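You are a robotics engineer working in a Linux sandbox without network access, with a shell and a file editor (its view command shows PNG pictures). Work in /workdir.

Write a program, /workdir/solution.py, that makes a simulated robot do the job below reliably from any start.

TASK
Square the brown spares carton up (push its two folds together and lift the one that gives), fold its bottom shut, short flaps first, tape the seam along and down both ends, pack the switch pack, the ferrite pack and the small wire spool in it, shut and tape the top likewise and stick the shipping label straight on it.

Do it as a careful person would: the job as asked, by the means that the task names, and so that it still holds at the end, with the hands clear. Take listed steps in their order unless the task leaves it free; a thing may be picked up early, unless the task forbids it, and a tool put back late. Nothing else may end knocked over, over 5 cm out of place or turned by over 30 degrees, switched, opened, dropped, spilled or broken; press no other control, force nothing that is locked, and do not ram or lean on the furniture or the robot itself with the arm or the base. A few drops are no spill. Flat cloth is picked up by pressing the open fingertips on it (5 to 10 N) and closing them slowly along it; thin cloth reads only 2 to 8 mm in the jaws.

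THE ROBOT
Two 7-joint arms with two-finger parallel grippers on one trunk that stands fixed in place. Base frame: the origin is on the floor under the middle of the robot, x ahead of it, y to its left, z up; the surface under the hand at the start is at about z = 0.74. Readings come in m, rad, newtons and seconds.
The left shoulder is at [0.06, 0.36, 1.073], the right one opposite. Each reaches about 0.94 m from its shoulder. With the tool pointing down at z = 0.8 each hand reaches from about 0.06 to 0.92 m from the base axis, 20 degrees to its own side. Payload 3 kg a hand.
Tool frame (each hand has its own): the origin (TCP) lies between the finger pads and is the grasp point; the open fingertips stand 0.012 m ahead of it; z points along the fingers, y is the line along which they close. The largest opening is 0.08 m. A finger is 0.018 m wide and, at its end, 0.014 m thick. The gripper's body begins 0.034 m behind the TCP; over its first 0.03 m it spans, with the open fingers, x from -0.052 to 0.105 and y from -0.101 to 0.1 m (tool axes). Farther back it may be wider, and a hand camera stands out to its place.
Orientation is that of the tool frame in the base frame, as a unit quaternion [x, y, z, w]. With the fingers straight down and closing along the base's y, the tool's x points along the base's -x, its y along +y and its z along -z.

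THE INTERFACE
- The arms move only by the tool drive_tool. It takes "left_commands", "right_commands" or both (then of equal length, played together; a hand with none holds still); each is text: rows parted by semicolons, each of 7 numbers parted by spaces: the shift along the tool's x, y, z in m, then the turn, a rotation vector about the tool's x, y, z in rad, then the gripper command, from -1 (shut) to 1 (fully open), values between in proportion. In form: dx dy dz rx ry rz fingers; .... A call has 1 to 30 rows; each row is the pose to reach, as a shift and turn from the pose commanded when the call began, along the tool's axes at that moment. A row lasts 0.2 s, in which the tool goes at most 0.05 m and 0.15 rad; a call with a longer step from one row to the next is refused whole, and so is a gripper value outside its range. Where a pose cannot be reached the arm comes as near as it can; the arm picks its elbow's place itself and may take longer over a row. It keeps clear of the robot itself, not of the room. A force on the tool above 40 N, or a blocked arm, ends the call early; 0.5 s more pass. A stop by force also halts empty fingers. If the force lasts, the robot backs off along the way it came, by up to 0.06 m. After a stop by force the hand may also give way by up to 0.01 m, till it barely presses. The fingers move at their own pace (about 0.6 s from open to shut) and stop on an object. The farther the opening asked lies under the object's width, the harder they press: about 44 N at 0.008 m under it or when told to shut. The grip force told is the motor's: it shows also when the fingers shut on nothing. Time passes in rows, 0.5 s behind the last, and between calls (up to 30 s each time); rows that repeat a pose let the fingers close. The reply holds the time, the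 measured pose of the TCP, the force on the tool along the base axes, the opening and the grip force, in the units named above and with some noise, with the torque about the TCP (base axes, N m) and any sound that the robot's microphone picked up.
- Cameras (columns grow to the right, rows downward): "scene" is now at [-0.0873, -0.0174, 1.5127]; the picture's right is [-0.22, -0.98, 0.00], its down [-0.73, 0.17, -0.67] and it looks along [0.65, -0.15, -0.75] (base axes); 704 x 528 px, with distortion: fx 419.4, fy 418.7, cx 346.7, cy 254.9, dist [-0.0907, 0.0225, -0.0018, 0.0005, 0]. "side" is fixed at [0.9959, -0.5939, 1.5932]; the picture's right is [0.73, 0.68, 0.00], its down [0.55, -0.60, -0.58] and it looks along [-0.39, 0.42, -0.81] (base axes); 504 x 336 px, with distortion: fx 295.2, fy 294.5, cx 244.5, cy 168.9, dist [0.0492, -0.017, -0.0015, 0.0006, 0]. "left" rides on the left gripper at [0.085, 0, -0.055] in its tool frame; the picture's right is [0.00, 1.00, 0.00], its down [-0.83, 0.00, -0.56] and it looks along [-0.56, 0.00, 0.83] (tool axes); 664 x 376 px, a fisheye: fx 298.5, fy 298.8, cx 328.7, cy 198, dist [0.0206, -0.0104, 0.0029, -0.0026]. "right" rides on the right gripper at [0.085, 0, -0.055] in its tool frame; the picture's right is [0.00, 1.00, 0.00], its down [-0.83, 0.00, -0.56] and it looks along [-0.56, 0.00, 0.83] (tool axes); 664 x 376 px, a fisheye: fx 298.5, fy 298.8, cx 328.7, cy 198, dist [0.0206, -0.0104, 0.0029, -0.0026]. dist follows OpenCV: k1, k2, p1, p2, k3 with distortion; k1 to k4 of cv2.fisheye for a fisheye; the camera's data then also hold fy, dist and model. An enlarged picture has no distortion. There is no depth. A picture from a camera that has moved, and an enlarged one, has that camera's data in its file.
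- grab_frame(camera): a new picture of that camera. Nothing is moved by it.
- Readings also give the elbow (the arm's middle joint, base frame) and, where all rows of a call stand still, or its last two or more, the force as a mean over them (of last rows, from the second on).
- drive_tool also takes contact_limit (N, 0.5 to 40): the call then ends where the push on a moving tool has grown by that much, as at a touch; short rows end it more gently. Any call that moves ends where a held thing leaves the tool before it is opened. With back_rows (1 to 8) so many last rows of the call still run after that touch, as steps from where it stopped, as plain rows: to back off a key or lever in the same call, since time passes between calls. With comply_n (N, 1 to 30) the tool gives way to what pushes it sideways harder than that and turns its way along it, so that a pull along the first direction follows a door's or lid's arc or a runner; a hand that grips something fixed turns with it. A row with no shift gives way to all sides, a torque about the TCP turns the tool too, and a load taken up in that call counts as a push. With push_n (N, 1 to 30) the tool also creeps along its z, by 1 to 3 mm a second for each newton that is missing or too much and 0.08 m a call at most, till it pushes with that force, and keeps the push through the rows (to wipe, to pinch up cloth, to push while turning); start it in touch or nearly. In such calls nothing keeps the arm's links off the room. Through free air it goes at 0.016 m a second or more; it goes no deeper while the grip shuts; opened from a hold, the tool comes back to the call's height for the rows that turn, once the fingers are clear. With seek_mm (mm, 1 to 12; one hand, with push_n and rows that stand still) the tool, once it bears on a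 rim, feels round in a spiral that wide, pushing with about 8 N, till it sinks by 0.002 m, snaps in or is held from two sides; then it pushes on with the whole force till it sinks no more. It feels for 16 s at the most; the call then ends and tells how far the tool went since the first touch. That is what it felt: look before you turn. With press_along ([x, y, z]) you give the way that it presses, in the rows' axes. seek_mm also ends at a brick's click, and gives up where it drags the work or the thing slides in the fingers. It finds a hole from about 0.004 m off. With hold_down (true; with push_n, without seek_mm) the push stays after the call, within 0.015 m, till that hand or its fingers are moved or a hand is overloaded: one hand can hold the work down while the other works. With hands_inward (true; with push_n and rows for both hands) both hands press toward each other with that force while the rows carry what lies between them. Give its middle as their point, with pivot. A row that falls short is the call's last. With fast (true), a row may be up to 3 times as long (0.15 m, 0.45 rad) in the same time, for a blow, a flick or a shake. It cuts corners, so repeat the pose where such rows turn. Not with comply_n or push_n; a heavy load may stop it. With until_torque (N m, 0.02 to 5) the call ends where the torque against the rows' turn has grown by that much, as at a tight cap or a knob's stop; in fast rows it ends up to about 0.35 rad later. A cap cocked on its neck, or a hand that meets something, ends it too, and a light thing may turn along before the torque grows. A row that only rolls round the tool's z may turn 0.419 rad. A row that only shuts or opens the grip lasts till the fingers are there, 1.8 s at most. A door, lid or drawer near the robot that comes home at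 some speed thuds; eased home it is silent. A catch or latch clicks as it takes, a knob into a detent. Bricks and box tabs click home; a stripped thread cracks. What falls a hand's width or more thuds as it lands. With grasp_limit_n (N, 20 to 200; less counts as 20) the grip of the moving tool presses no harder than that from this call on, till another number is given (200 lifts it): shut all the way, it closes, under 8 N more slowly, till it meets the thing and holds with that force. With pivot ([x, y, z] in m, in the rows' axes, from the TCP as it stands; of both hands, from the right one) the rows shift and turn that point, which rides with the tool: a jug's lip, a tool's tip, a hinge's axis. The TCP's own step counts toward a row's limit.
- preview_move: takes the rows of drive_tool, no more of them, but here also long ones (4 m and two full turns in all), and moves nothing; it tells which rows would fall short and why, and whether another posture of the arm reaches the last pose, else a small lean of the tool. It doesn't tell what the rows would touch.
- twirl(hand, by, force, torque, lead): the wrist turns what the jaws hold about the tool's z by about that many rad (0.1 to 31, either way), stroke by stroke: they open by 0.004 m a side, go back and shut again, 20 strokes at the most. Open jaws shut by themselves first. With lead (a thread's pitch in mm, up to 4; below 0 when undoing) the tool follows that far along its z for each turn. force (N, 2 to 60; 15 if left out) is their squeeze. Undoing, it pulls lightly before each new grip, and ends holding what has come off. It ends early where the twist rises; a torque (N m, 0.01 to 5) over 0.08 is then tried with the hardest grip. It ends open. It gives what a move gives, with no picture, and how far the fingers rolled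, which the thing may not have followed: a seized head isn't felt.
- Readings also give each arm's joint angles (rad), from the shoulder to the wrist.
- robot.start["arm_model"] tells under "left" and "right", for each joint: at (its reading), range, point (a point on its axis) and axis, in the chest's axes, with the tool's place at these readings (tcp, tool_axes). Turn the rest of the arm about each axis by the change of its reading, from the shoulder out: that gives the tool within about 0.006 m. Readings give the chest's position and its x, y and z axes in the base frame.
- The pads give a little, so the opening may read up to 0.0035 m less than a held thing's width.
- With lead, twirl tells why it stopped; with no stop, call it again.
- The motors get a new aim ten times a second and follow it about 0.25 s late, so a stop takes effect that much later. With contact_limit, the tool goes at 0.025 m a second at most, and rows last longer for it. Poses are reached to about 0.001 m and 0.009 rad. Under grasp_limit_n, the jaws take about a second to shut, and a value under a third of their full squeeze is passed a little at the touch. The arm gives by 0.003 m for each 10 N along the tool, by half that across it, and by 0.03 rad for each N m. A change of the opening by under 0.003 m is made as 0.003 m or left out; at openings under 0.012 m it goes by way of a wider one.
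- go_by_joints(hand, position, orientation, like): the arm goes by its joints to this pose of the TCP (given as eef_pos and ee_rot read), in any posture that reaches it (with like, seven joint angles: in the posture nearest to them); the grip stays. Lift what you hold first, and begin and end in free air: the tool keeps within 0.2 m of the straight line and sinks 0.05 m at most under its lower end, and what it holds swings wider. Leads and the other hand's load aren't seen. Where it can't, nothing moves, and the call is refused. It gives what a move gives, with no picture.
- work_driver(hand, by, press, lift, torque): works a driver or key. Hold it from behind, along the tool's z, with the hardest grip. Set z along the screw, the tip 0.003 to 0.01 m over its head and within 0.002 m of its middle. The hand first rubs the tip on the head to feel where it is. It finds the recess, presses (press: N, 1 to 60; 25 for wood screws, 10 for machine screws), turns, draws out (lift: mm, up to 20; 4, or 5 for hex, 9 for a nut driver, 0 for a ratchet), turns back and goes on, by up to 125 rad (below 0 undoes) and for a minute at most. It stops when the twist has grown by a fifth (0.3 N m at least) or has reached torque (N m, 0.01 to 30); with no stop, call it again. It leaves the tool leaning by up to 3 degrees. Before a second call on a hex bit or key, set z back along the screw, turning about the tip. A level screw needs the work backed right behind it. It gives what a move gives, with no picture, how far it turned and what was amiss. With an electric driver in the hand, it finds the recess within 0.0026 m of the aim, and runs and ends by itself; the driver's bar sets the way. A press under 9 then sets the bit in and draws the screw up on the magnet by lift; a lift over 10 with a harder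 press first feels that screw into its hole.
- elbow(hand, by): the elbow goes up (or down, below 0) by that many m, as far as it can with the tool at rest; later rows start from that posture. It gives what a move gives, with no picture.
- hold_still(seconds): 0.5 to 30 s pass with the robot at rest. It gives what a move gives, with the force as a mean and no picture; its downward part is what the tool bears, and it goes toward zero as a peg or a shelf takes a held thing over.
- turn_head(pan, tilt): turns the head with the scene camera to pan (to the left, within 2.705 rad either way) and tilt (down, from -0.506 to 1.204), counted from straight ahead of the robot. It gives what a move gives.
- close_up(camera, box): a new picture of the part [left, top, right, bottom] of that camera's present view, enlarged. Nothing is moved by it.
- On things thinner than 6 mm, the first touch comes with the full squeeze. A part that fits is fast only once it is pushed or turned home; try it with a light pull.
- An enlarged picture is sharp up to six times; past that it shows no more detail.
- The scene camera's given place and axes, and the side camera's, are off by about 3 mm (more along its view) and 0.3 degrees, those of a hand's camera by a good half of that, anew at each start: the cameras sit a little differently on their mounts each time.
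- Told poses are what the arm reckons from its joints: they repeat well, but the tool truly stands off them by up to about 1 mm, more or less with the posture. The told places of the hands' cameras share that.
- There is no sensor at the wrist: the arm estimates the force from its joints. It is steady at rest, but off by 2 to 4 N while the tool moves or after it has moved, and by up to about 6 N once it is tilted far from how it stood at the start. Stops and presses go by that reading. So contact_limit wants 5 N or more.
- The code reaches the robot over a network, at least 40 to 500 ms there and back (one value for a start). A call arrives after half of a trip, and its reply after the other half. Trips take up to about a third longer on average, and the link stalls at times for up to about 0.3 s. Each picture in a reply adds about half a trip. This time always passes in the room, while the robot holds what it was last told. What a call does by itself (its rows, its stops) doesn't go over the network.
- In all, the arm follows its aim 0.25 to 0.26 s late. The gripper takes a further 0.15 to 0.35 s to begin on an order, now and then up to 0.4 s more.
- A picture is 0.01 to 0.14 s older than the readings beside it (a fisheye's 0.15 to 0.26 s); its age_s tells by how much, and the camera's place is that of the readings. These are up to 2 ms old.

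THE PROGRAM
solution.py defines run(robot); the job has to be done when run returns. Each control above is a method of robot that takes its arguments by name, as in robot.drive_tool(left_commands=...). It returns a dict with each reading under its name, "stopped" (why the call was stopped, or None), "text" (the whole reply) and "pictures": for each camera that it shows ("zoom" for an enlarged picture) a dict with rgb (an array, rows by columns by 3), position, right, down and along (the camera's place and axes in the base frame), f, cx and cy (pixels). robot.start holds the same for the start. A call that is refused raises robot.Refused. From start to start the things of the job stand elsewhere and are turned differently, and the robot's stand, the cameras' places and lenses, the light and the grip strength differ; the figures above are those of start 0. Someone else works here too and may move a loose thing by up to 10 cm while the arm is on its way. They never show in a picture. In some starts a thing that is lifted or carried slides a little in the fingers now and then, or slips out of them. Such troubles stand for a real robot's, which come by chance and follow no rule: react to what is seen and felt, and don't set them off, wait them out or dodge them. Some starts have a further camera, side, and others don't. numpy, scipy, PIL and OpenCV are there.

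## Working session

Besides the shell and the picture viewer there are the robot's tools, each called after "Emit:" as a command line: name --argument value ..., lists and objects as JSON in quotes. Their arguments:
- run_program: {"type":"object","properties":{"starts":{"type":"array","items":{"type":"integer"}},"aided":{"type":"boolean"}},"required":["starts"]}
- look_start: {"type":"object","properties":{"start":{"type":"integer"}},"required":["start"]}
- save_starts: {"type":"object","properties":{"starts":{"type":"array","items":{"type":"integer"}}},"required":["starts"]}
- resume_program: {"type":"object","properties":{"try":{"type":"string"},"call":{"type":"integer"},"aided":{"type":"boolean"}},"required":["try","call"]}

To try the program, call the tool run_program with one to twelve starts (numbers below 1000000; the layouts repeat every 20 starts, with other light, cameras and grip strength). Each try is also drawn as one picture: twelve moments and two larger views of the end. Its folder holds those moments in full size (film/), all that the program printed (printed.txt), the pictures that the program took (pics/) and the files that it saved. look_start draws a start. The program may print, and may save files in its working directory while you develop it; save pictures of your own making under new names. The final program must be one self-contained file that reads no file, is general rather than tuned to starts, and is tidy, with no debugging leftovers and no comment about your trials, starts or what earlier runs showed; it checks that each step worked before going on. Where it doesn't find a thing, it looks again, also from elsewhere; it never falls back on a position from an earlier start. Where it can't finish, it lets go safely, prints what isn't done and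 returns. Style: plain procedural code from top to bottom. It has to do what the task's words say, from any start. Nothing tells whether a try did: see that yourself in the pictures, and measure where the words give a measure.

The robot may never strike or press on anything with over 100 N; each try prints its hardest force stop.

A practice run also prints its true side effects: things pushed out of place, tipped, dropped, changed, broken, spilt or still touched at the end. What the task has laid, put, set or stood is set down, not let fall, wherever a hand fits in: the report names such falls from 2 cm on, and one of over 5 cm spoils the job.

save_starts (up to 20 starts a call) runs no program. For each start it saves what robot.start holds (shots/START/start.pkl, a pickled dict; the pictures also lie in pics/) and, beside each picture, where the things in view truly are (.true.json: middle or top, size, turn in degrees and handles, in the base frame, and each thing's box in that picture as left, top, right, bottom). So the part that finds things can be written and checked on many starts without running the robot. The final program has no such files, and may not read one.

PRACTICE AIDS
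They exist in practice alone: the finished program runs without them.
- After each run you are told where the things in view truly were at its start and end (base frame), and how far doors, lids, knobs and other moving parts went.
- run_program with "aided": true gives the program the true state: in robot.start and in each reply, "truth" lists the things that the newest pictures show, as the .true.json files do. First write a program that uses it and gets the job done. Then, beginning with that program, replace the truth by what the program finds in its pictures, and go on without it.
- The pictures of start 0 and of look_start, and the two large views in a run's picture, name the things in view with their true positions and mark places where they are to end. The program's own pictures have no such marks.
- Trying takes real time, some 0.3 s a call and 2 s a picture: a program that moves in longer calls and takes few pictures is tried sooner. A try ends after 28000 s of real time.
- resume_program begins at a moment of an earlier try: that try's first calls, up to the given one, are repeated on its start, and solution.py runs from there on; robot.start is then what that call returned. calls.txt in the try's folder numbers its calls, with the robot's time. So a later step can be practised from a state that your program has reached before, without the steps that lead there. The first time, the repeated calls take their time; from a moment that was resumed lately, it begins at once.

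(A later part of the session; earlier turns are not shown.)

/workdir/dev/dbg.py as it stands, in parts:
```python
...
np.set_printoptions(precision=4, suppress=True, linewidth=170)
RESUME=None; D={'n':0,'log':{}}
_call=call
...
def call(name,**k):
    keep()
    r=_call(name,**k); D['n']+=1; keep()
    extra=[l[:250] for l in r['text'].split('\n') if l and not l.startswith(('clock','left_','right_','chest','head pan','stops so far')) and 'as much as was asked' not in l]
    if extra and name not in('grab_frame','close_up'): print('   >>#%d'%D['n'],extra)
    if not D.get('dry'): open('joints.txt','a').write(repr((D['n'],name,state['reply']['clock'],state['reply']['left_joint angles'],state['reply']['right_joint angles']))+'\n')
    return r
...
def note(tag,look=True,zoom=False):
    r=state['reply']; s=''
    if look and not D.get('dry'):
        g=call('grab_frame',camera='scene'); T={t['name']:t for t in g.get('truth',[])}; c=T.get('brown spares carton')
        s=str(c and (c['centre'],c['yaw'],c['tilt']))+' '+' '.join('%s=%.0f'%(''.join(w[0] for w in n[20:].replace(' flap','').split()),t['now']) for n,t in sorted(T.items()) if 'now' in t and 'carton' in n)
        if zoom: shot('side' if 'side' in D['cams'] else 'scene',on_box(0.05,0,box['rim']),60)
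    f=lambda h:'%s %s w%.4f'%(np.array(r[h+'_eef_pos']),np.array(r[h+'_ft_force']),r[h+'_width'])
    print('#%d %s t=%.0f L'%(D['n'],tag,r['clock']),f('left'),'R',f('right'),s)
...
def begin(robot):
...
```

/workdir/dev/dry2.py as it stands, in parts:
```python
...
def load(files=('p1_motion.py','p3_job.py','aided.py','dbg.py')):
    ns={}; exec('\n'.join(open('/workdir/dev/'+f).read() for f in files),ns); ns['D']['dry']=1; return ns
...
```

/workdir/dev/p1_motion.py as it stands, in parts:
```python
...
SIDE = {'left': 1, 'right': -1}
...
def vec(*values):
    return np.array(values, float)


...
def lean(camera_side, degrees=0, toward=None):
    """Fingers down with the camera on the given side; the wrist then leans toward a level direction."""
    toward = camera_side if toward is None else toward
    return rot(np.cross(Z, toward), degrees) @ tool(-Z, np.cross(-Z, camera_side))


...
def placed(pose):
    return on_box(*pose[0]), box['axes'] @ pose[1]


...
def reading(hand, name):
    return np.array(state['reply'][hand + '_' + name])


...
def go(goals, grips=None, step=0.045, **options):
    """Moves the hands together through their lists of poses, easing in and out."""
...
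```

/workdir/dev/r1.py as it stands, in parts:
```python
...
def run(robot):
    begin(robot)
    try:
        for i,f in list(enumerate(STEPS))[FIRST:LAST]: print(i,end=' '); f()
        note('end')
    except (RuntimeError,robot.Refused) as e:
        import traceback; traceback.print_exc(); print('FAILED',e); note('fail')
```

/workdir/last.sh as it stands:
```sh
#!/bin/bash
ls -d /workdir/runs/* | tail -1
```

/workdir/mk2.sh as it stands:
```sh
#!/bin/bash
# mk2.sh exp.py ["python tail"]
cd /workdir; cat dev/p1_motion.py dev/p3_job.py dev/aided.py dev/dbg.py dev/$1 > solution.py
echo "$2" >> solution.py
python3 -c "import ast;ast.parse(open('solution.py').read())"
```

Emit:
run_program --starts '[1,2,8,12]' --aided true

```text
start 1: the program ran to its end; ended at 18 s after 10 calls; force stops 0; side effects: none; picture: runs/057_start1/film.png
truly, at the start (base frame, m): brown spares carton middle [0.511, -0.291, 0.742], turned -93.0 degrees; switch pack middle [0.402, -0.052, 0.757], turned 120.0 degrees; brown spares carton inside top [0.472, -0.289, 0.818], turned -93.0 degrees; ferrite pack middle [0.552, -0.056, 0.756], turned 134.0 degrees; small wire spool middle [0.427, 0.105, 0.756], turned 120.0 degrees; shipping label middle [0.595, 0.088, 0.815], turned -87.0 degrees; brown spares carton back top flap middle [0.587, -0.445, 0.751], turned to 0.0 degrees (shut 90.0, open 0.0); brown spares carton back wall middle [0.503, -0.441, 0.751], turned to 178.0 degrees (shut 90.0, open 0.0); brown spares carton front top flap middle [0.595, -0.295, 0.742], turned to 0.0 degrees (shut 90.0, open 0.0); brown spares carton left top flap middle [0.593, -0.26, 0.748], turned to 0.0 degrees (shut 90.0, open 0.0); brown spares carton left wall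 middle [0.513, -0.256, 0.748], turned to 2.0 degrees (shut 90.0, open 0.0); brown spares carton back bottom flap middle [0.419, -0.436, 0.751], turned to 0.0 degrees (shut 90.0, open 0.0); brown spares carton front bottom flap middle [0.427, -0.286, 0.742], turned to 0.0 degrees (shut 90.0, open 0.0); brown spares carton left bottom flap middle [0.433, -0.251, 0.748], turned to 0.0 degrees (shut 90.0, open 0.0); red tape gun middle [0.536, -0.622, 0.769], turned 6.0 degrees; carton leaflet middle [0.883, -0.322, 0.873], turned -98.0 degrees
truly, at the end (base frame, m): brown spares carton middle [0.511, -0.291, 0.742], turned -93.0 degrees; switch pack middle [0.402, -0.052, 0.757], turned 120.0 degrees; brown spares carton inside top [0.472, -0.289, 0.818], turned -93.0 degrees; ferrite pack middle [0.552, -0.056, 0.756], turned 134.0 degrees; small wire spool middle [0.427, 0.105, 0.756], turned 120.0 degrees; shipping label middle [0.595, 0.088, 0.815], turned -87.0 degrees; brown spares carton left wall middle [0.513, -0.256, 0.748], turned to 2.0 degrees (shut 90.0, open 0.0); brown spares carton front bottom flap middle [0.427, -0.286, 0.742], turned to 0.0 degrees (shut 90.0, open 0.0); brown spares carton left bottom flap middle [0.433, -0.251, 0.748], turned to 0.0 degrees (shut 90.0, open 0.0); brown spares carton front top flap middle [0.595, -0.295, 0.742], turned to 0.0 degrees (shut 90.0, open 0.0); brown spares carton left top flap middle [0.593, -0.26, 0.748], turned to 0.0 degrees (shut 90.0, open 0.0); brown spares carton back wall middle [0.503, -0.441, 0.751], turned to 178.0 degrees (shut 90.0, open 0.0); brown spares carton back bottom flap middle [0.419, -0.436, 0.751], turned to 0.0 degrees (shut 90.0, open 0.0); brown spares carton back top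 flap middle [0.587, -0.445, 0.751], turned to 0.0 degrees (shut 90.0, open 0.0); red tape gun middle [0.536, -0.622, 0.769], turned 6.0 degrees; carton leaflet middle [0.883, -0.322, 0.873], turned -98.0 degrees
truly, parts that move: brown spares carton back top flap turns from 90 (shut) to 0 (open) degrees: 0 at the start, 0 to 0 on the way, 0 at the end; brown spares carton back wall turns from 90 (shut) to 0 (open) degrees: 178 at the start, 178 to 178 on the way, 178 at the end; brown spares carton front top flap turns from 90 (shut) to 0 (open) degrees: 0 at the start, 0 to 0 on the way, 0 at the end; brown spares carton left top flap turns from 90 (shut) to 0 (open) degrees: 0 at the start, 0 to 0 on the way, 0 at the end; brown spares carton left wall turns from 90 (shut) to 0 (open) degrees: 2 at the start, 2 to 2 on the way, 2 at the end; brown spares carton back bottom flap turns from 90 (shut) to 0 (open) degrees: 0 at the start, 0 to 0 on the way, 0 at the end; brown spares carton front bottom flap turns from 90 (shut) to 0 (open) degrees: 0 at the start, 0 to 0 on the way, 0 at the end; brown spares carton left bottom flap turns from 90 (shut) to 0 (open) degrees: 0 at the start, 0 to 0 on the way, 0 at the end
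0 == survey #0
   >>#1 ["left joints allow a turn about the tool's z of: [4.887, -2.793]"]
   >>#3 ["right joints allow a turn about the tool's z of: [2.793, -4.712]"]
1 == free_folds #6
gap 0.000560706825845525
  plan slide_flat 100.38 {'l': array([ 0.21, -0.52, -0.05,  2.33, -0.03,  1.33, -1.45])}
   >>#7 ["left joints allow a turn about the tool's z of: [4.538, -3.142]"]
   >>#9 ['left hand out of reach, approached as far as the arm can: row 16 (row 16: the arm is stretched; short by 0.011 m and 0.0 rad)', "left joints allow a turn about the tool's z of: [3.142, -2.793]"]
Traceback (most recent call last):
  File "solution.py", line 828, in run
    for i,f in list(enumerate(STEPS))[FIRST:LAST]: print(i,end=' '); f()
                                                                     ~^^
  File "solution.py", line 820, in g
    print('== %s #%d'%(f.__name__,D['n'])); f(*a)
                                            ~^^^^
  File "solution.py", line 817, in free_folds
    if gap<0.045: slide_flat(0.05-gap); see_flat()
                  ~~~~~~~~~~^^^^^^^^^^
  File "solution.py", line 380, in slide_flat
    bring({'left': [at(0, 0.08), at(0, 0), at(by, 0)]}, {'left': 0.2})
    ~~~~~^^^^^^^^^^^^^^^^^^^^^^^^^^^^^^^^^^^^^^^^^^^^^^^^^^^^^^^^^^^^^
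  File "solution.py", line 336, in bring
    go({hand: crossing(hand, aim(hand), way[0], len(goals) > 1) + way[:1] for hand, way in goals.items()}, grips)
    ~~^^^^^^^^^^^^^^^^^^^^^^^^^^^^^^^^^^^^^^^^^^^^^^^^^^^^^^^^^^^^^^^^^^^^^^^^^^^^^^^^^^^^^^^^^^^^^^^^^^^^^^^^^^^
  File "solution.py", line 158, in go
    return play({hand: [mix(way[i], way[i + 1], (mark - ends[i]) / steps[i]) for i, mark in zip(leg, marks)]
  File "solution.py", line 133, in play
    raise RuntimeError('a move ended early (%s)' % (reply['stopped'] or 'out of reach'))
RuntimeError: a move ended early (out of reach)
FAILED a move ended early (out of reach)
#10 fail t=18 L [ 0.5025 -0.3142  0.8943] [ 0.3 -0.8  1.7] w0.0481 R [ 0.3997 -0.6     1.1498] [0.6 1.4 0.2] w0.0799 ([0.511, -0.291, 0.742], -93.0, 0) bb=0 bt=0 bw=178 fb=0 ft=0 lb=0 lt=0 lw=2

start 2: the program crashed; ended at 11 s after 10 calls; force stops 0; side effects: none; picture: runs/057_start2/film.png
truly, at the start (base frame, m): brown spares carton middle [0.657, -0.102, 0.742], turned -90.0 degrees; switch pack middle [0.578, 0.098, 0.757], turned -85.0 degrees; brown spares carton inside top [0.618, -0.102, 0.818], turned -90.0 degrees; ferrite pack middle [0.686, 0.108, 0.756], turned 153.0 degrees; small wire spool middle [0.577, 0.198, 0.756], turned 100.0 degrees; shipping label middle [0.791, 0.18, 0.815], turned -90.0 degrees; brown spares carton back bottom flap middle [0.573, -0.251, 0.751], turned to 0.0 degrees (shut 90.0, open 0.0); brown spares carton back wall middle [0.657, -0.252, 0.751], turned to 178.0 degrees (shut 90.0, open 0.0); brown spares carton front bottom flap middle [0.573, -0.102, 0.742], turned to 0.0 degrees (shut 90.0, open 0.0); brown spares carton back top flap middle [0.741, -0.252,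 0.751], turned to 0.0 degrees (shut 90.0, open 0.0); brown spares carton left bottom flap middle [0.577, -0.066, 0.748], turned to 0.0 degrees (shut 90.0, open 0.0); brown spares carton left wall middle [0.657, -0.067, 0.748], turned to 2.0 degrees (shut 90.0, open 0.0); brown spares carton front top flap middle [0.741, -0.102, 0.742], turned to 0.0 degrees (shut 90.0, open 0.0); brown spares carton left top flap middle [0.737, -0.067, 0.748], turned to 0.0 degrees (shut 90.0, open 0.0); red tape gun middle [0.731, -0.531, 0.769], turned 6.0 degrees
truly, at the end (base frame, m): brown spares carton middle [0.657, -0.102, 0.742], turned -90.0 degrees; switch pack middle [0.578, 0.098, 0.757], turned -85.0 degrees; brown spares carton inside top [0.618, -0.102, 0.818], turned -90.0 degrees; ferrite pack middle [0.686, 0.108, 0.756], turned 153.0 degrees; small wire spool middle [0.577, 0.198, 0.756], turned 100.0 degrees; shipping label middle [0.791, 0.18, 0.815], turned -90.0 degrees
truly, parts that move: brown spares carton back bottom flap turns from 90 (shut) to 0 (open) degrees: 0 at the start, 0 to 0 on the way, 0 at the end; brown spares carton back wall turns from 90 (shut) to 0 (open) degrees: 178 at the start, 178 to 178 on the way, 178 at the end; brown spares carton front bottom flap turns from 90 (shut) to 0 (open) degrees: 0 at the start, 0 to 0 on the way, 0 at the end; brown spares carton back top flap turns from 90 (shut) to 0 (open) degrees: 0 at the start, 0 to 0 on the way, 0 at the end; brown spares carton left bottom flap turns from 90 (shut) to 0 (open) degrees: 0 at the start, 0 to 0 on the way, 0 at the end; brown spares carton left wall turns from 90 (shut) to 0 (open) degrees: 2 at the start, 2 to 2 on the way, 2 at the end; brown spares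 carton front top flap turns from 90 (shut) to 0 (open) degrees: 0 at the start, 0 to 0 on the way, 0 at the end; brown spares carton left top flap turns from 90 (shut) to 0 (open) degrees: 0 at the start, 0 to 0 on the way, 0 at the end
0 == survey #0
   >>#1 ["left joints allow a turn about the tool's z of: [4.887, -2.967]"]
   >>#3 ["right joints allow a turn about the tool's z of: [2.094, -4.712]"]
Traceback (most recent call last):
  File "solution.py", line 828, in run
    for i,f in list(enumerate(STEPS))[FIRST:LAST]: print(i,end=' '); f()
                                                                     ~^^
  File "solution.py", line 820, in g
    print('== %s #%d'%(f.__name__,D['n'])); f(*a)
                                            ~^^^^
  File "solution.py", line 812, in survey
    clear_away(*HANDS); see_flat(); see_gun(); o=box['foot']
                                    ~~~~~~~^^
  File "solution.py", line 809, in see_gun
    g=T['red tape gun']; room['gun']=vec(*g['centre']),g['yaw']; room.setdefault('gun home',room['gun'])
      ~^^^^^^^^^^^^^^^^
KeyError: 'red tape gun'

start 8: the program ran to its end; ended at 28 s after 18 calls; force stops 1, the hardest at 47 N; side effects: none; picture: runs/057_start8/film.png
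truly, at the start (base frame, m): brown spares carton middle [0.452, -0.062, 0.742], turned -71.0 degrees; switch pack middle [0.337, 0.142, 0.757], turned -177.0 degrees; brown spares carton inside top [0.415, -0.075, 0.818], turned -71.0 degrees; ferrite pack middle [0.47, 0.241, 0.756], turned -9.0 degrees; small wire spool middle [0.416, 0.338, 0.756], turned 71.0 degrees; shipping label middle [0.593, 0.261, 0.815], turned -102.0 degrees; label feeder middle [0.625, 0.255, 0.777], turned -102.0 degrees; brown spares carton back top flap middle [0.58, -0.177, 0.751], turned to 0.0 degrees (shut 90.0, open 0.0); brown spares carton back wall middle [0.501, -0.204, 0.751], turned to 178.0 degrees (shut 90.0, open 0.0); brown spares carton front top flap middle [0.531, -0.035, 0.742], turned to 0.0 degrees (shut 90.0, open 0.0); brown spares carton back bottom flap middle [0.422, -0.231, 0.751], turned to 0.0 degrees (shut 90.0, open 0.0); brown spares carton left top flap middle [0.516, -0.003, 0.748], turned to 0.0 degrees (shut 90.0, open 0.0); brown spares carton left wall middle [0.441, -0.029, 0.748], turned to 2.0 degrees (shut 90.0, open 0.0); brown spares carton front bottom flap middle [0.373, -0.09, 0.742], turned to 0.0 degrees (shut 90.0, open 0.0); brown spares carton left bottom flap middle [0.365, -0.055, 0.748], turned to 0.0 degrees (shut 90.0, open 0.0); carton leaflet middle [0.838, -0.017, 0.873], turned -89.0 degrees
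truly, at the end (base frame, m): brown spares carton middle [0.447, -0.048, 0.742], turned -71.0 degrees; switch pack middle [0.337, 0.142, 0.757], turned -177.0 degrees; brown spares carton inside top [0.41, -0.06, 0.818], turned -71.0 degrees; ferrite pack middle [0.47, 0.241, 0.756], turned -9.0 degrees; small wire spool middle [0.416, 0.338, 0.756], turned 71.0 degrees; shipping label middle [0.593, 0.261, 0.815], turned -102.0 degrees; brown spares carton left wall middle [0.436, -0.014, 0.748], turned to 2.0 degrees (shut 90.0, open 0.0); brown spares carton right wall middle [0.507, -0.223, 0.744], turned to 2.0 degrees (shut 90.0, open 0.0); brown spares carton left top flap middle [0.511, 0.012, 0.748], turned to 0.0 degrees (shut 90.0, open 0.0); red tape gun middle [0.48, -0.425, 0.769], turned 17.0 degrees; brown spares carton right top flap middle [0.583, -0.197, 0.744], turned to -0.0 degrees (shut 90.0, open 0.0); brown spares carton left bottom flap middle [0.36, -0.04, 0.748], turned to 0.0 degrees (shut 90.0, open 0.0); brown spares carton back wall middle [0.496, -0.189, 0.751], turned to 178.0 degrees (shut 90.0, open 0.0); brown spares carton front top flap middle [0.527, -0.02, 0.742], turned to 0.0 degrees (shut 90.0, open 0.0); brown spares carton back top flap middle [0.575, -0.162, 0.751], turned to 0.0 degrees (shut 90.0, open 0.0); brown spares carton front bottom flap middle [0.368, -0.075, 0.742], turned to 0.0 degrees (shut 90.0, open 0.0)
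truly, parts that move: brown spares carton back top flap turns from 90 (shut) to 0 (open) degrees: 0 at the start, 0 to 0 on the way, 0 at the end; brown spares carton back wall turns from 90 (shut) to 0 (open) degrees: 178 at the start, 178 to 178 on the way, 178 at the end; brown spares carton front top flap turns from 90 (shut) to 0 (open) degrees: 0 at the start, 0 to 0 on the way, 0 at the end; brown spares carton back bottom flap turns from 90 (shut) to 0 (open) degrees: 0 at the start, 0 to 0 on the way, 0 at the end; brown spares carton left top flap turns from 90 (shut) to 0 (open) degrees: 0 at the start, 0 to 0 on the way, 0 at the end; brown spares carton left wall turns from 90 (shut) to 0 (open) degrees: 2 at the start, 2 to 2 on the way, 2 at the end; brown spares carton front bottom flap turns from 90 (shut) to 0 (open) degrees: 0 at the start, 0 to 0 on the way, 0 at the end; brown spares carton left bottom flap turns from 90 (shut) to 0 (open) degrees: 0 at the start, 0 to 0 on the way, 0 at the end
8  0.4] w0.0799 ([0.452, -0.063, 0.742], -71.0, 0) bb=0 bt=0 bw=178 fb=0 ft=0 lb=0 lt=0 lw=2
   >>#11 ["left joints allow a turn about the tool's z of: [3.84, -2.967]"]
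#12 slid t=17 L [ 0.4708 -0.1169  0.7646] [-1.8 -0.9  8.5] w0.0479 R [ 0.3998 -0.6002  1.15  ] [-0.4 -0.8  0.5] w0.0799 ([0.448, -0.049, 0.742], -71.0, 0) bb=0 bt=0 bw=178 fb=0 ft=0 lb=0 lt=0 lw=2
   >>#13 ["left joints allow a turn about the tool's z of: [3.84, -2.967]"]
2 == push_folds #14
  plan push_folds 0.10 {'l': None, 'r': None}
   >>#15 ["left joints allow a turn about the tool's z of: [3.84, -3.491]", "right joints allow a turn about the tool's z of: [4.712, -2.443]"]
   >>#16 ["left joints allow a turn about the tool's z of: [4.014, -3.491]", "right joints allow a turn about the tool's z of: [4.712, -2.618]"]
   >>#17 ["left joints allow a turn about the tool's z of: [4.014, -3.491]", "right joints allow a turn about the tool's z of: [4.712, -2.618]", 'stopped in row 5 (left hand): the force on the tool passed its limit at 47 N (the readings are from after the stop); the commanded pose is now the measured one']
Traceback (most recent call last):
  File "solution.py", line 828, in run
    for i,f in list(enumerate(STEPS))[FIRST:LAST]: print(i,end=' '); f()
                                                                     ~^^
  File "solution.py", line 820, in g
    print('== %s #%d'%(f.__name__,D['n'])); f(*a)
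                                            ~^^^^
  File "solution.py", line 406, in push_folds
    go(together(at, 2), step=0.004)
    ~~^^^^^^^^^^^^^^^^^^^^^^^^^^^^^
  File "solution.py", line 158, in go
    return play({hand: [mix(way[i], way[i + 1], (mark - ends[i]) / steps[i]) for i, mark in zip(leg, marks)]
  File "solution.py", line 133, in play
    raise RuntimeError('a move ended early (%s)' % (reply['stopped'] or 'out of reach'))
RuntimeError: a move ended early (stopped in row 5 (left hand): the force on the tool passed its limit at 47 N (the readings are from after the stop); the commanded pose is now the measured one)
FAILED a move ended early (stopped in row 5 (left hand): the force on the tool passed its limit at 47 N (the readings are from after the stop); the commanded pose is now the measured one)
#18 fail t=28 L [0.4089 0.0667 0.753 ] [-0.5  1.8  1. ] w0.0089 R [ 0.5369 -0.3032  0.7592] [-0.6 -0.2  0.6] w0.0000 ([0.447, -0.048, 0.742], -71.0, 0) bb=0 bt=0 bw=178 fb=0 ft=0 lb=0 lt=0 lw=2

start 12: the program crashed; ended at 10 s after 10 calls; force stops 0; side effects: none; picture: runs/057_start12/film.png
truly, at the start (base frame, m): brown spares carton middle [0.669, -0.155, 0.742], turned -84.0 degrees; switch pack middle [0.562, 0.087, 0.757], turned 10.0 degrees; brown spares carton inside top [0.629, -0.159, 0.818], turned -84.0 degrees; ferrite pack middle [0.691, 0.113, 0.756], turned 161.0 degrees; small wire spool middle [0.618, 0.224, 0.756], turned 91.0 degrees; shipping label middle [0.771, 0.24, 0.815], turned -97.0 degrees; brown spares carton back bottom flap middle [0.6, -0.312, 0.751], turned to 0.0 degrees (shut 90.0, open 0.0); brown spares carton right bottom flap middle [0.607, -0.347, 0.744], turned to -0.0 degrees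 (shut 90.0, open 0.0); brown spares carton back wall middle [0.684, -0.304, 0.751], turned to 178.0 degrees (shut 90.0, open 0.0); brown spares carton front bottom flap middle [0.585, -0.163, 0.742], turned to 0.0 degrees (shut 90.0, open 0.0); brown spares carton left bottom flap middle [0.586, -0.128, 0.748], turned to 0.0 degrees (shut 90.0, open 0.0); brown spares carton right wall middle [0.687, -0.339, 0.744], turned to 2.0 degrees (shut 90.0, open 0.0); brown spares carton left wall middle [0.665, -0.12, 0.748], turned to 2.0 degrees (shut 90.0, open 0.0); brown spares carton back top flap middle [0.767, -0.296, 0.751], turned to 0.0 degrees (shut 90.0, open 0.0); brown spares carton front top flap middle [0.752, -0.147, 0.742], turned to 0.0 degrees (shut 90.0, open 0.0); brown spares carton left top flap middle [0.745, -0.112, 0.748], turned to 0.0 degrees (shut 90.0, open 0.0)
truly, at the end (base frame, m): brown spares carton middle [0.669, -0.155, 0.742], turned -84.0 degrees; switch pack middle [0.562, 0.087, 0.757], turned 10.0 degrees; brown spares carton inside top [0.629, -0.159, 0.818], turned -84.0 degrees; ferrite pack middle [0.691, 0.113, 0.756], turned 161.0 degrees; small wire spool middle [0.618, 0.224, 0.756], turned 91.0 degrees; shipping label middle [0.771, 0.24, 0.815], turned -97.0 degrees
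truly, parts that move: brown spares carton back bottom flap turns from 90 (shut) to 0 (open) degrees: 0 at the start, 0 to 0 on the way, 0 at the end; brown spares carton right bottom flap turns from 90 (shut) to 0 (open) degrees: -0 at the start, -0 to -0 on the way, -0 at the end; brown spares carton back wall turns from 90 (shut) to 0 (open) degrees: 178 at the start, 178 to 178 on the way, 178 at the end; brown spares carton front bottom flap turns from 90 (shut) to 0 (open) degrees: 0 at the start, 0 to 0 on the way, 0 at the end; brown spares carton left bottom flap turns from 90 (shut) to 0 (open) degrees: 0 at the start, 0 to 0 on the way, 0 at the end; brown spares carton right wall turns from 90 (shut) to 0 (open) degrees: 2 at the start, 2 to 2 on the way, 2 at the end; brown spares carton left wall turns from 90 (shut) to 0 (open) degrees: 2 at the start, 2 to 2 on the way, 2 at the end; brown spares carton back top flap turns from 90 (shut) to 0 (open) degrees: 0 at the start, 0 to 0 on the way, 0 at the end
0 == survey #0
   >>#1 ["left joints allow a turn about the tool's z of: [4.712, -2.094]"]
   >>#3 ["right joints allow a turn about the tool's z of: [2.094, -4.712]"]
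Traceback (most recent call last):
  File "solution.py", line 828, in run
    for i,f in list(enumerate(STEPS))[FIRST:LAST]: print(i,end=' '); f()
                                                                     ~^^
  File "solution.py", line 820, in g
    print('== %s #%d'%(f.__name__,D['n'])); f(*a)
                                            ~^^^^
  File "solution.py", line 812, in survey
    clear_away(*HANDS); see_flat(); see_gun(); o=box['foot']
                                    ~~~~~~~^^
  File "solution.py", line 809, in see_gun
    g=T['red tape gun']; room['gun']=vec(*g['centre']),g['yaw']; room.setdefault('gun home',room['gun'])
      ~^^^^^^^^^^^^^^^^
KeyError: 'red tape gun'
```

```bash
cd /workdir/runs/057_start8; ls . pics film; cat calls.txt | cut -c1-400 | tail -6; grep -v "joints allow" printed.txt | head -12
```

```text
.:
calls.txt
film
film.png
joints.txt
pics
printed.txt
solution.py
states.pkl

film:
00_0s.png
01_7s.png
02_7s.png
03_7s.png
04_14s.png
05_15s.png
06_15s.png
07_17s.png
08_19s.png
09_24s.png
10_28s.png
11_28s.png

pics:
000_left.json
000_left.png
000_right.json
000_right.png
000_scene.json
000_scene.png
000_side.json
000_side.png
006_scene.json
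006_scene.png
007_scene.json
007_scene.png
012_scene.json
012_scene.png
014_scene.json
014_scene.png
016_scene.json
016_scene.png
021_scene.json
021_scene.png
13 18.9 s drive_tool
14 19.0 s grab_frame
15 24.3 s drive_tool
16 26.3 s drive_tool
17 27.7 s drive_tool
18 27.8 s grab_frame
0 == survey #0
1 == free_folds #6
gap 0.03063591520217307
  plan slide_flat 0.01 {'l': None}
#10 on carton t=15 L [ 0.4768 -0.1332  0.7647] [ 0.3 -0.1  1.8] w0.0479 R [ 0.3999 -0.6002  1.15  ] [-0.6 -0.8  0.4] w0.0799 ([0.452, -0.063, 0.742], -71.0, 0) bb=0 bt=0 bw=178 fb=0 ft=0 lb=0 lt=0 lw=2
#12 slid t=17 L [ 0.4708 -0.1169  0.7646] [-1.8 -0.9  8.5] w0.0479 R [ 0.3998 -0.6002  1.15  ] [-0.4 -0.8  0.5] w0.0799 ([0.448, -0.049, 0.742], -71.0, 0) bb=0 bt=0 bw=178 fb=0 ft=0 lb=0 lt=0 lw=2
2 == push_folds #14
  plan push_folds 0.10 {'l': None, 'r': None}
Traceback (most recent call last):
  File "solution.py", line 828, in run
    for i,f in list(enumerate(STEPS))[FIRST:LAST]: print(i,end=' '); f()
                                                                     ~^^
```

View /workdir/runs/057_start8/film.png

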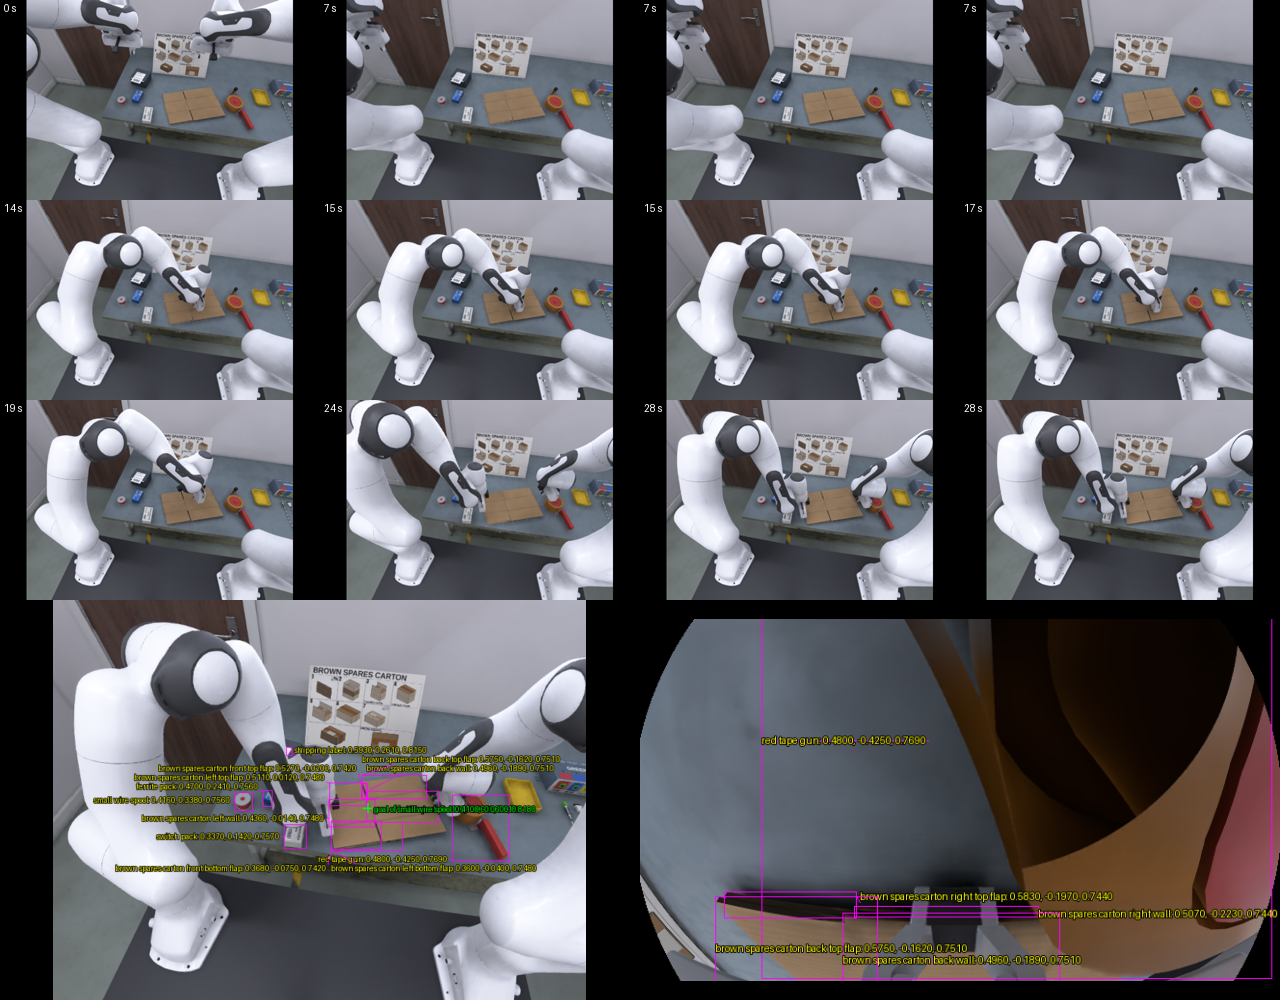

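```bash
cd /workdir/runs; head -20 032_start16/printed.txt | cut -c1-220; echo; head -12 034_start16/printed.txt | cut -c1-220; cat ../dev/e21.py; cat 057_start8/joints.txt | tail -3; sed -n 1,200p ../dev/lib0.py | grep -n "def lean" -A4; python3 - <<'E'
import json
for i in (8,16):
  for t in json.load(open(f'/workdir/shots/{i}/pics/000_scene.true.json'))['things']:
    if 'wall' in t['name'] or t['name']=='brown spares carton': print(t)
E
```

```text
(0, 0.001, 0, 0.001, 0.005) [ 1.  15.2  1.6] [  0.7 -15.   -0.6]
  look#5  ([0.48, -0.061, 0.744], -93.0, 1) bb=0 bt=0 bw=178 fb=0 ft=0 lb=0 lt=0 lw=2
  look#8  ([0.48, -0.06, 0.742], -93.0, 0) bb=0 bt=0 bw=178 fb=-0 ft=-0 lb=0 lt=0 lw=2
(6, 0.0025, 0, 0.001, 0.005) [-0.1 14.9  2.8] [ -0.3 -14.    1.7]
  look#12  ([0.48, -0.062, 0.744], -93.0, 1) bb=0 bt=0 bw=178 fb=0 ft=0 lb=0 lt=0 lw=2
  look#15  ([0.48, -0.06, 0.742], -93.0, 0) bb=0 bt=0 bw=178 fb=0 ft=-0 lb=0 lt=0 lw=2
(8, 0.0035, 0, 0.001, 0.005) [ 0.5 15.2  0.6] [  0.7 -13.8   0. ]
  look#19  ([0.48, -0.061, 0.744], -93.0, 1) bb=0 bt=0 bw=178 fb=0 ft=0 lb=0 lt=0 lw=2
  look#22  ([0.48, -0.06, 0.742], -93.0, 0) bb=0 bt=0 bw=178 fb=-0 ft=-0 lb=0 lt=0 lw=2
(8, 0.0035, 8, 0.0085, 0.005) [ 0.5 12.5 -1.3] [  1.  -11.    1.5]
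  look#26  ([0.48, -0.062, 0.742], -93.0, 0) bb=0 bt=0 bw=173 fb=0 ft=0 lb=0 lt=0 lw=7 rb=-0
  look#29  ([0.48, -0.06, 0.742], -93.0, 0) bb=0 bt=0 bw=178 fb=0 ft=0 lb=0 lt=0 lw=2
(8, 0.0035, 0, 0.008, 0.005) [ 1.6 13.3 -1.6] [  1.7 -12.1   0.4]
  look#33  ([0.479, -0.062, 0.742], -93.0, 0) bb=0 bt=0 bw=174 fb=0 ft=0 lb=0 lt=0 lw=6 rb=-0
  look#36  ([0.479, -0.06, 0.742], -93.0, 0) bb=0 bt=0 bw=178 fb=0 ft=0 lb=0 lt=0 lw=2
(0, 0.001, 8, 0.0085, 0.005) [ 1.4 14.1  1. ] [ -1.1 -12.    1. ]
  look#40  ([0.48, -0.062, 0.742], -93.0, 0) bb=0 bt=0 bw=173 fb=0 ft=0 lb=0 lt=0 lw=7 rb=-0
  look#43  ([0.48, -0.06, 0.742], -93.0, 0) bb=0 bt=0 bw=178 fb=0 ft=0 lb=0 lt=0 lw=2
(8, 0.005, 8, 0.007, 0.005) [ 1.  14.1 -0.9] [ -0.5 -11.9   1.3]
  look#47  ([0.481, -0.062, 0.742], -93.0, 0) bb=0 bt=0 bw=174 fb=0 ft=0 lb=0 lt=0 lw=6 rb=-0

#3 clamp t=7.5 L [0.486, 0.0578, 0.7538] [1.3, 13.2, -0.6] 0.0 R [0.4652, -0.3301, 0.7597] [2.2, -11.8, -0.6] 0.0
#4 30.0 t=12.1 L [0.4861, 0.0582, 0.7535] [1.7, 10.9, -2.2] 0.0 R [0.4661, -0.3098, 0.8312] [1.0, -10.7, 3.9] 0.0
  look#5  ([0.48, -0.062, 0.742], -93.0, 0) bb=0 bt=0 bw=150 fb=0 ft=0 lb=0 lt=0 lw=30 rb=-0
#6 60 t=15.2 L [0.4869, 0.0598, 0.7551] [0.6, 12.8, 2.6] 0.0 R [0.4691, -0.2557, 0.8858] [2.3, -9.4, 3.0] 0.0
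  look#7  ([0.48, -0.064, 0.742], -93.0, 0) bb=0 bt=0 bw=119 fb=0 ft=0 lb=0 lt=0 lw=61 rb=-0
#8 93 t=18.4 L [0.4874, 0.0943, 0.7537] [0.5, 3.3, -1.9] 0.0 R [0.4728, -0.171, 0.9046] [2.0, -4.3, 1.4] 0.0
  look#9  ([0.478, -0.078, 0.742], -93.0, 0) bb=0 bt=0 bw=80 fb=0 ft=0 lb=0 lt=0 lw=100 rb=-0 rw=100
#10 58 t=20.9 L [0.4853, 0.0576, 0.7542] [1.1, 6.5, -1.6] 0.0 R [0.4699, -0.2603, 0.8867] [0.5, -7.6, 13.0] 0.0
  look#11  ([0.478, -0.07, 0.742], -93.0, 0) bb=0 bt=0 bw=118 fb=0 ft=0 lb=0 lt=0 lw=62 rb=-0
  look#14  ([0.479, -0.068, 0.742], -93.0, 0) bb=0 bt=0 bw=141 fb=0 ft=0 lb=0 lt=0 lw=39 rb=-0
   q left [-0.087, 0.695, 1.103, 2.538, -2.599, 1.061, 1.154] torque [-0.25, 0.13, -0.18] gripF 0.1
#19  t=38.0 L [0.3945, -0.0952, 0.9197] [2.2, -1.4, -0.4] 0.0034 R [0.4499, -0.4999, 1.0497] [1.5, 0.0, 0.5] 0.0
def run(robot):
    begin(robot)
    c=truth(robot.start)['brown spares carton']; o=V(*c['centre'][:2],0.74)
    G.update(c=o,B=rot(Z,c['yaw']+90))
    def edge(y,z,side,l):
        R=lean(side*Y,l); return placed((V(0,y,z)-R@V(-0.0088,0,0.012),R))
    go({'left':edge(0.12,0.07,1,0),'right':edge(-0.272,0.07,-1,0)},{'left':-1,'right':-1})
    for lL,zL,lR,zR,sq in [(0,.001,0,.001,.005),(6,.0025,0,.001,.005),(8,.0035,0,.001,.005),(8,.0035,8,.0085,.005),(8,.0035,0,.008,.005),(0,.001,8,.0085,.005),(8,.005,8,.007,.005),(0,.001,0,.001,.002)]:
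        go({'left':edge(0.118,zL,1,lL),'right':edge(-0.268,zR,-1,lR)},step=0.015)
        go({'left':edge(0.11-sq,zL,1,lL),'right':edge(-0.26+sq,zR,-1,lR)},step=0.004)
        play({'right':[edge(-0.26+sq+0.001*k/6,zR+0.002*k,-1,lR) for k in range(1,7)]})
        print((lL,zL,lR,zR,sq),force('left'),force('right')); look()
        go({'left':edge(0.111,zL,1,lL),'right':edge(-0.26+sq,zR,-1,lR)},step=0.004)
        go({'left':edge(0.118,zL,1,lL),'right':edge(-0.268,zR,-1,lR)},step=0.004); look()
(16, 'drive_tool', 26.3, [0.283, 0.485, 0.255, 2.529, -0.618, 0.077, -0.12], [-0.038, 0.476, 0.117, 2.402, 0.056, 0.284, -1.888])
(17, 'drive_tool', 27.7, [0.29, 0.494, 0.265, 2.505, -0.606, 0.098, -0.117], [-0.023, 0.475, 0.12, 2.41, 0.052, 0.279, -1.868])
(18, 'grab_frame', 27.7, [0.29, 0.494, 0.265, 2.505, -0.606, 0.098, -0.117], [-0.023, 0.475, 0.12, 2.41, 0.052, 0.279, -1.868])
155:def lean(cam,deg,toward=None):
156-    # fingers down, camera on side cam; the wrist leans by deg toward a horizontal direction
157-    R=tool(-Z,np.cross(-Z,unit(cam))); toward=cam if toward is None else toward
158-    return rot(np.cross(Z,toward),deg)@R if deg else R
159-def touch(P,n,R,half=0.0):
{'name': 'brown spares carton', 'centre': [0.452, -0.062, 0.742], 'size': [0.22, 0.091, 0.004], 'yaw': -71.0, 'tilt': 0, 'foot_top_z': [0.74, 0.743]}
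{'name': 'brown spares carton back wall', 'centre': [0.501, -0.204, 0.751], 'moves': 'turns', 'axis': [-0.95, -0.33, 0.0], 'pivot': [0.537, -0.308, 0.749], 'now': 178.0, 'shut_open': [90.0, 0.0], 'box': [420, 251, 514, 292]}
{'name': 'brown spares carton left wall', 'centre': [0.441, -0.029, 0.748], 'moves': 'turns', 'axis': [-0.95, -0.33, 0.0], 'pivot': [0.465, -0.1, 0.749], 'now': 2.0, 'shut_open': [90.0, 0.0], 'box': [363, 262, 430, 300]}
{'name': 'brown spares carton', 'centre': [0.479, -0.062, 0.742], 'size': [0.22, 0.091, 0.004], 'yaw': -93.0, 'tilt': 0, 'foot_top_z': [0.74, 0.743]}
{'name': 'brown spares carton left wall', 'centre': [0.481, -0.027, 0.748], 'moves': 'turns', 'axis': [-1.0, 0.05, 0.0], 'pivot': [0.477, -0.102, 0.749], 'now': 2.0, 'shut_open': [90.0, 0.0], 'box': [353, 261, 414, 294]}
{'name': 'brown spares carton back wall', 'centre': [0.472, -0.211, 0.751], 'moves': 'turns', 'axis': [-1.0, 0.05, 0.0], 'pivot': [0.466, -0.321, 0.749], 'now': 178.0, 'shut_open': [90.0, 0.0], 'box': [412, 266, 502, 308]}
```

```bash
cd /workdir/runs/057_start8; python3 -c "
import cv2,numpy as np
a=[cv2.imread(f) for f in ('film/09_24s.png','film/10_28s.png','pics/021_scene.png')]
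print([x.shape for x in a])
a=[cv2.resize(x,(704,528)) for x in a]
cv2.imwrite('/workdir/pics/a.png',np.hstack([cv2.resize(x[210:370,270:430],None,fx=3,fy=3,interpolation=cv2.INTER_CUBIC) for x in a]))"; grep -v "joints allow" printed.txt | grep ">>"; grep ">>#1[5-7]" printed.txt
```

```text
[(400, 640, 3), (400, 640, 3), (528, 704, 3)]
   >>#15 ["left joints allow a turn about the tool's z of: [3.84, -3.491]", "right joints allow a turn about the tool's z of: [4.712, -2.443]"]
   >>#16 ["left joints allow a turn about the tool's z of: [4.014, -3.491]", "right joints allow a turn about the tool's z of: [4.712, -2.618]"]
   >>#17 ["left joints allow a turn about the tool's z of: [4.014, -3.491]", "right joints allow a turn about the tool's z of: [4.712, -2.618]", 'stopped in row 5 (left hand): the force on the tool passed its limit at 47 N (the readings are from after the stop); the commanded pose is now the measured one']
```

View /workdir/pics/a.png

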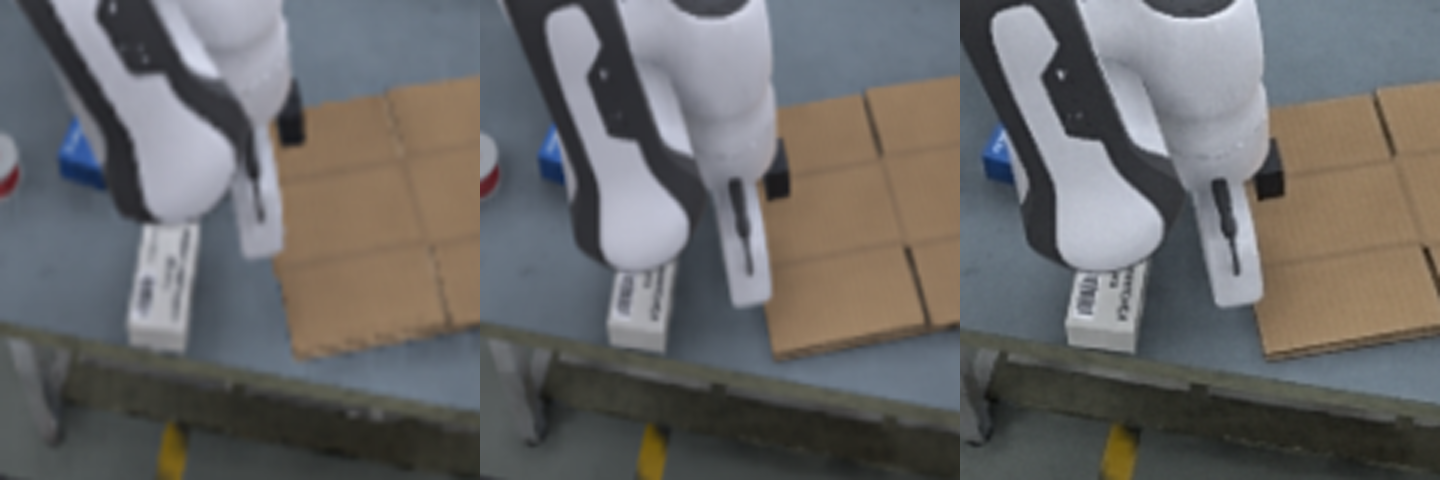

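```bash
cd /workdir/dev; python3 - <<'E'
s=open('dbg.py').read()
s=s.replace("and 'as much as was asked' not in l]","and 'as much as was asked' not in l and 'joints allow' not in l]")
s=s.replace("RESUME=None;","_print=print\ndef print(*a,**k):\n    if D.get('dry'): return _print(*a,**k)\n    with open('log.txt','a') as f: _print(*a,**k,file=f)\nRESUME=None;")
open('dbg.py','w').write(s)
s=open('r1.py').read()
s=s.replace("except (RuntimeError,robot.Refused) as e:\n        import traceback; traceback.print_exc(); print('FAILED',e); note('fail')","except Exception as e:\n        import traceback; print(traceback.format_exc()); _print('FAILED at step',i,repr(e)[:200]); note('fail')")
open('r1.py','w').write(s)
E
cat > x1.py <<'E'
def run(robot):
    begin(robot)
    def edge(hand, y, z, degrees):
        axes = lean(SIDE[hand] * Y, degrees)
        return placed((vec(0, y, z) - axes @ vec(-0.0088, 0, 0.012), axes))
    note('start')
    for d in np.arange(0.009,-0.0061,-0.0015):
        go({'left':[edge('left',0.11+d,0.003,6)],'right':[edge('right',-0.26-d,0.008,4)]},step=0.004); note('%.4f'%d,False); print('     ',reading('left','wrist_torque'))
    note('end')
E
../mk2.sh x1.py "RESUME=('057_start8',16)"
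```

```text
(no output)
```

Emit:
resume_program --try "057_start8" --call 16 --aided true

```text
start 8: the program ran to its end; ended at 41 s after 13 calls; force stops 0; side effects: spares carton is still touched; spares carton right is still touched; spares carton back is still touched; spares carton left is still touched; picture: runs/058_start8/film.png
truly, at the start (base frame, m): brown spares carton middle [0.452, -0.062, 0.742], turned -71.0 degrees; switch pack middle [0.337, 0.142, 0.757], turned -177.0 degrees; brown spares carton inside top [0.415, -0.075, 0.818], turned -71.0 degrees; ferrite pack middle [0.47, 0.241, 0.756], turned -9.0 degrees; small wire spool middle [0.416, 0.338, 0.756], turned 71.0 degrees; shipping label middle [0.593, 0.261, 0.815], turned -102.0 degrees; label feeder middle [0.625, 0.255, 0.777], turned -102.0 degrees; brown spares carton back top flap middle [0.58, -0.177, 0.751], turned to 0.0 degrees (shut 90.0, open 0.0); brown spares carton back wall middle [0.501, -0.204, 0.751], turned to 178.0 degrees (shut 90.0, open 0.0); brown spares carton front top flap middle [0.531, -0.035, 0.742], turned to 0.0 degrees (shut 90.0, open 0.0); brown spares carton back bottom flap middle [0.422, -0.231, 0.751], turned to 0.0 degrees (shut 90.0, open 0.0); brown spares carton left top flap middle [0.516, -0.003, 0.748], turned to 0.0 degrees (shut 90.0, open 0.0); brown spares carton left wall middle [0.441, -0.029, 0.748], turned to 2.0 degrees (shut 90.0, open 0.0); brown spares carton front bottom flap middle [0.373, -0.09, 0.742], turned to 0.0 degrees (shut 90.0, open 0.0); brown spares carton left bottom flap middle [0.365, -0.055, 0.748], turned to 0.0 degrees (shut 90.0, open 0.0); carton leaflet middle [0.838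, -0.017, 0.873], turned -89.0 degrees
truly, at the end (base frame, m): brown spares carton middle [0.448, -0.049, 0.742], turned -71.0 degrees; switch pack middle [0.337, 0.142, 0.757], turned -177.0 degrees; brown spares carton inside top [0.41, -0.062, 0.819], turned -71.0 degrees; ferrite pack middle [0.47, 0.241, 0.756], turned -9.0 degrees; small wire spool middle [0.416, 0.338, 0.756], turned 71.0 degrees; shipping label middle [0.593, 0.261, 0.815], turned -102.0 degrees; brown spares carton left wall middle [0.437, -0.016, 0.748], turned to 2.0 degrees (shut 90.0, open 0.0); brown spares carton right wall middle [0.508, -0.224, 0.744], turned to 2.0 degrees (shut 90.0, open 0.0); brown spares carton left top flap middle [0.512, 0.01, 0.748], turned to 0.0 degrees (shut 90.0, open 0.0); brown spares carton right top flap middle [0.583, -0.198, 0.744], turned to -0.0 degrees (shut 90.0, open 0.0); brown spares carton left bottom flap middle [0.361, -0.041, 0.748], turned to 0.0 degrees (shut 90.0, open 0.0); brown spares carton back wall middle [0.496, -0.191, 0.751], turned to 178.0 degrees (shut 90.0, open 0.0); red tape gun middle [0.481, -0.43, 0.769], turned 17.0 degrees; brown spares carton back top flap middle [0.576, -0.164, 0.751], turned to 0.0 degrees (shut 90.0, open 0.0); brown spares carton front top flap middle [0.527, -0.022, 0.742], turned to 0.0 degrees (shut 90.0, open 0.0); brown spares carton back bottom flap middle [0.417, -0.218, 0.751], turned to 0.0 degrees (shut 90.0, open 0.0)
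truly, parts that move: brown spares carton back top flap turns from 90 (shut) to 0 (open) degrees: 0 at the start, 0 to 0 on the way, 0 at the end; brown spares carton back wall turns from 90 (shut) to 0 (open) degrees: 178 at the start, 178 to 178 on the way, 178 at the end; brown spares carton front top flap turns from 90 (shut) to 0 (open) degrees: 0 at the start, 0 to 0 on the way, 0 at the end; brown spares carton back bottom flap turns from 90 (shut) to 0 (open) degrees: 0 at the start, 0 to 0 on the way, 0 at the end; brown spares carton left top flap turns from 90 (shut) to 0 (open) degrees: 0 at the start, 0 to 0 on the way, 0 at the end; brown spares carton left wall turns from 90 (shut) to 0 (open) degrees: 2 at the start, 2 to 2 on the way, 2 at the end; brown spares carton front bottom flap turns from 90 (shut) to 0 (open) degrees: 0 at the start, 0 to 0 on the way, 0 at the end; brown spares carton left bottom flap turns from 90 (shut) to 0 (open) degrees: 0 at the start, 0 to 0 on the way, 0 at the end
```

```bash
cd /workdir; cat $(./last.sh)/log.txt
```

```text
#17 start t=26 L [0.4065 0.0757 0.7531] [-0.5  1.3  2.8] w0.0000 R [ 0.5397 -0.3129  0.7594] [-1.8 -1.4  1.9] w0.0000 ([0.448, -0.048, 0.742], -71.0, 0) bb=0 bt=0 bw=178 fb=0 ft=0 lb=0 lt=0 lw=2
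#18 0.0090 t=28 L [0.4015 0.0886 0.7533] [-1.4  0.6  1.5] w0.0000 R [ 0.5442 -0.3262  0.7603] [-1.3  2.4  4.2] w0.0000 
      [ 0.09 -0.24  0.05]
#19 0.0075 t=30 L [0.4069 0.0728 0.7535] [-0.1 -0.1  1.9] w0.0000 R [ 0.5385 -0.3105  0.7584] [-0.4 -2.1 -0.2] w0.0000 
      [-0.03  0.18  0.2 ]
#20 0.0060 t=31 L [0.4069 0.0719 0.7536] [-1.   1.1  1. ] w0.0000 R [ 0.5379 -0.3083  0.7584] [ 0.1 -1.2  0. ] w0.0000 
      [-0.13  0.06  0.25]
#21 0.0045 t=32 L [0.4073 0.0702 0.7537] [0.1 0.7 1.3] w0.0000 R [ 0.5371 -0.3076  0.7584] [-0.1 -2.3  0.5] w0.0000 
      [-0.12  0.21  0.26]
#22 0.0030 t=34 L [0.4076 0.0682 0.7534] [0.6 1.2 0.3] w0.0000 R [ 0.5366 -0.3064  0.7584] [-0.1 -1.5 -0.1] w0.0000 
      [-0.19  0.23  0.25]
#23 0.0015 t=35 L [0.4088 0.0676 0.7533] [-2.1  1.5  0.3] w0.0000 R [ 0.5364 -0.3043  0.7584] [-0.2 -1.4  0. ] w0.0000 
      [-0.18 -0.17  0.11]
#24 0.0000 t=36 L [0.4092 0.0657 0.7535] [-0.9  2.3 -0.6] w0.0000 R [ 0.5363 -0.3033  0.7583] [-0.4 -1.3 -0.5] w0.0000 
      [-0.29 -0.02  0.22]
#25 -0.0015 t=37 L [0.409  0.0655 0.7531] [-1.2  5.2 -0.8] w0.0000 R [ 0.5354 -0.3031  0.7586] [ 0.7 -3.7  0.2] w0.0000 
      [-0.23  0.12  0.15]
#26 -0.0030 t=38 L [0.4092 0.0649 0.753 ] [-2.3  7.7  0.8] w0.0000 R [ 0.536  -0.3036  0.759 ] [ 1.8 -7.5  0.3] w0.0000 
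      [-0.06  0.16  0.09]
#27 -0.0045 t=40 L [0.4095 0.065  0.753 ] [-5.8 11.4  3.8] w0.0000 R [ 0.5364 -0.3032  0.7591] [  2.6 -11.5  -0.2] w0.0000 
      [ 0.06 -0.13  0.34]
#28 -0.0060 t=41 L [0.4098 0.0647 0.7532] [-5.1 14.   5. ] w0.0000 R [ 0.5356 -0.3036  0.7591] [  4.  -13.8   1.3] w0.0000 
      [0.14 0.01 0.31]
#29 end t=41 L [0.4098 0.0647 0.7532] [-5.1 14.   5. ] w0.0000 R [ 0.5356 -0.3036  0.7591] [  4.  -13.8   1.3] w0.0000 ([0.448, -0.049, 0.742], -71.0, 0) bb=0 bt=0 bw=178 fb=0 ft=0 lb=0 lt=0 lw=2
```

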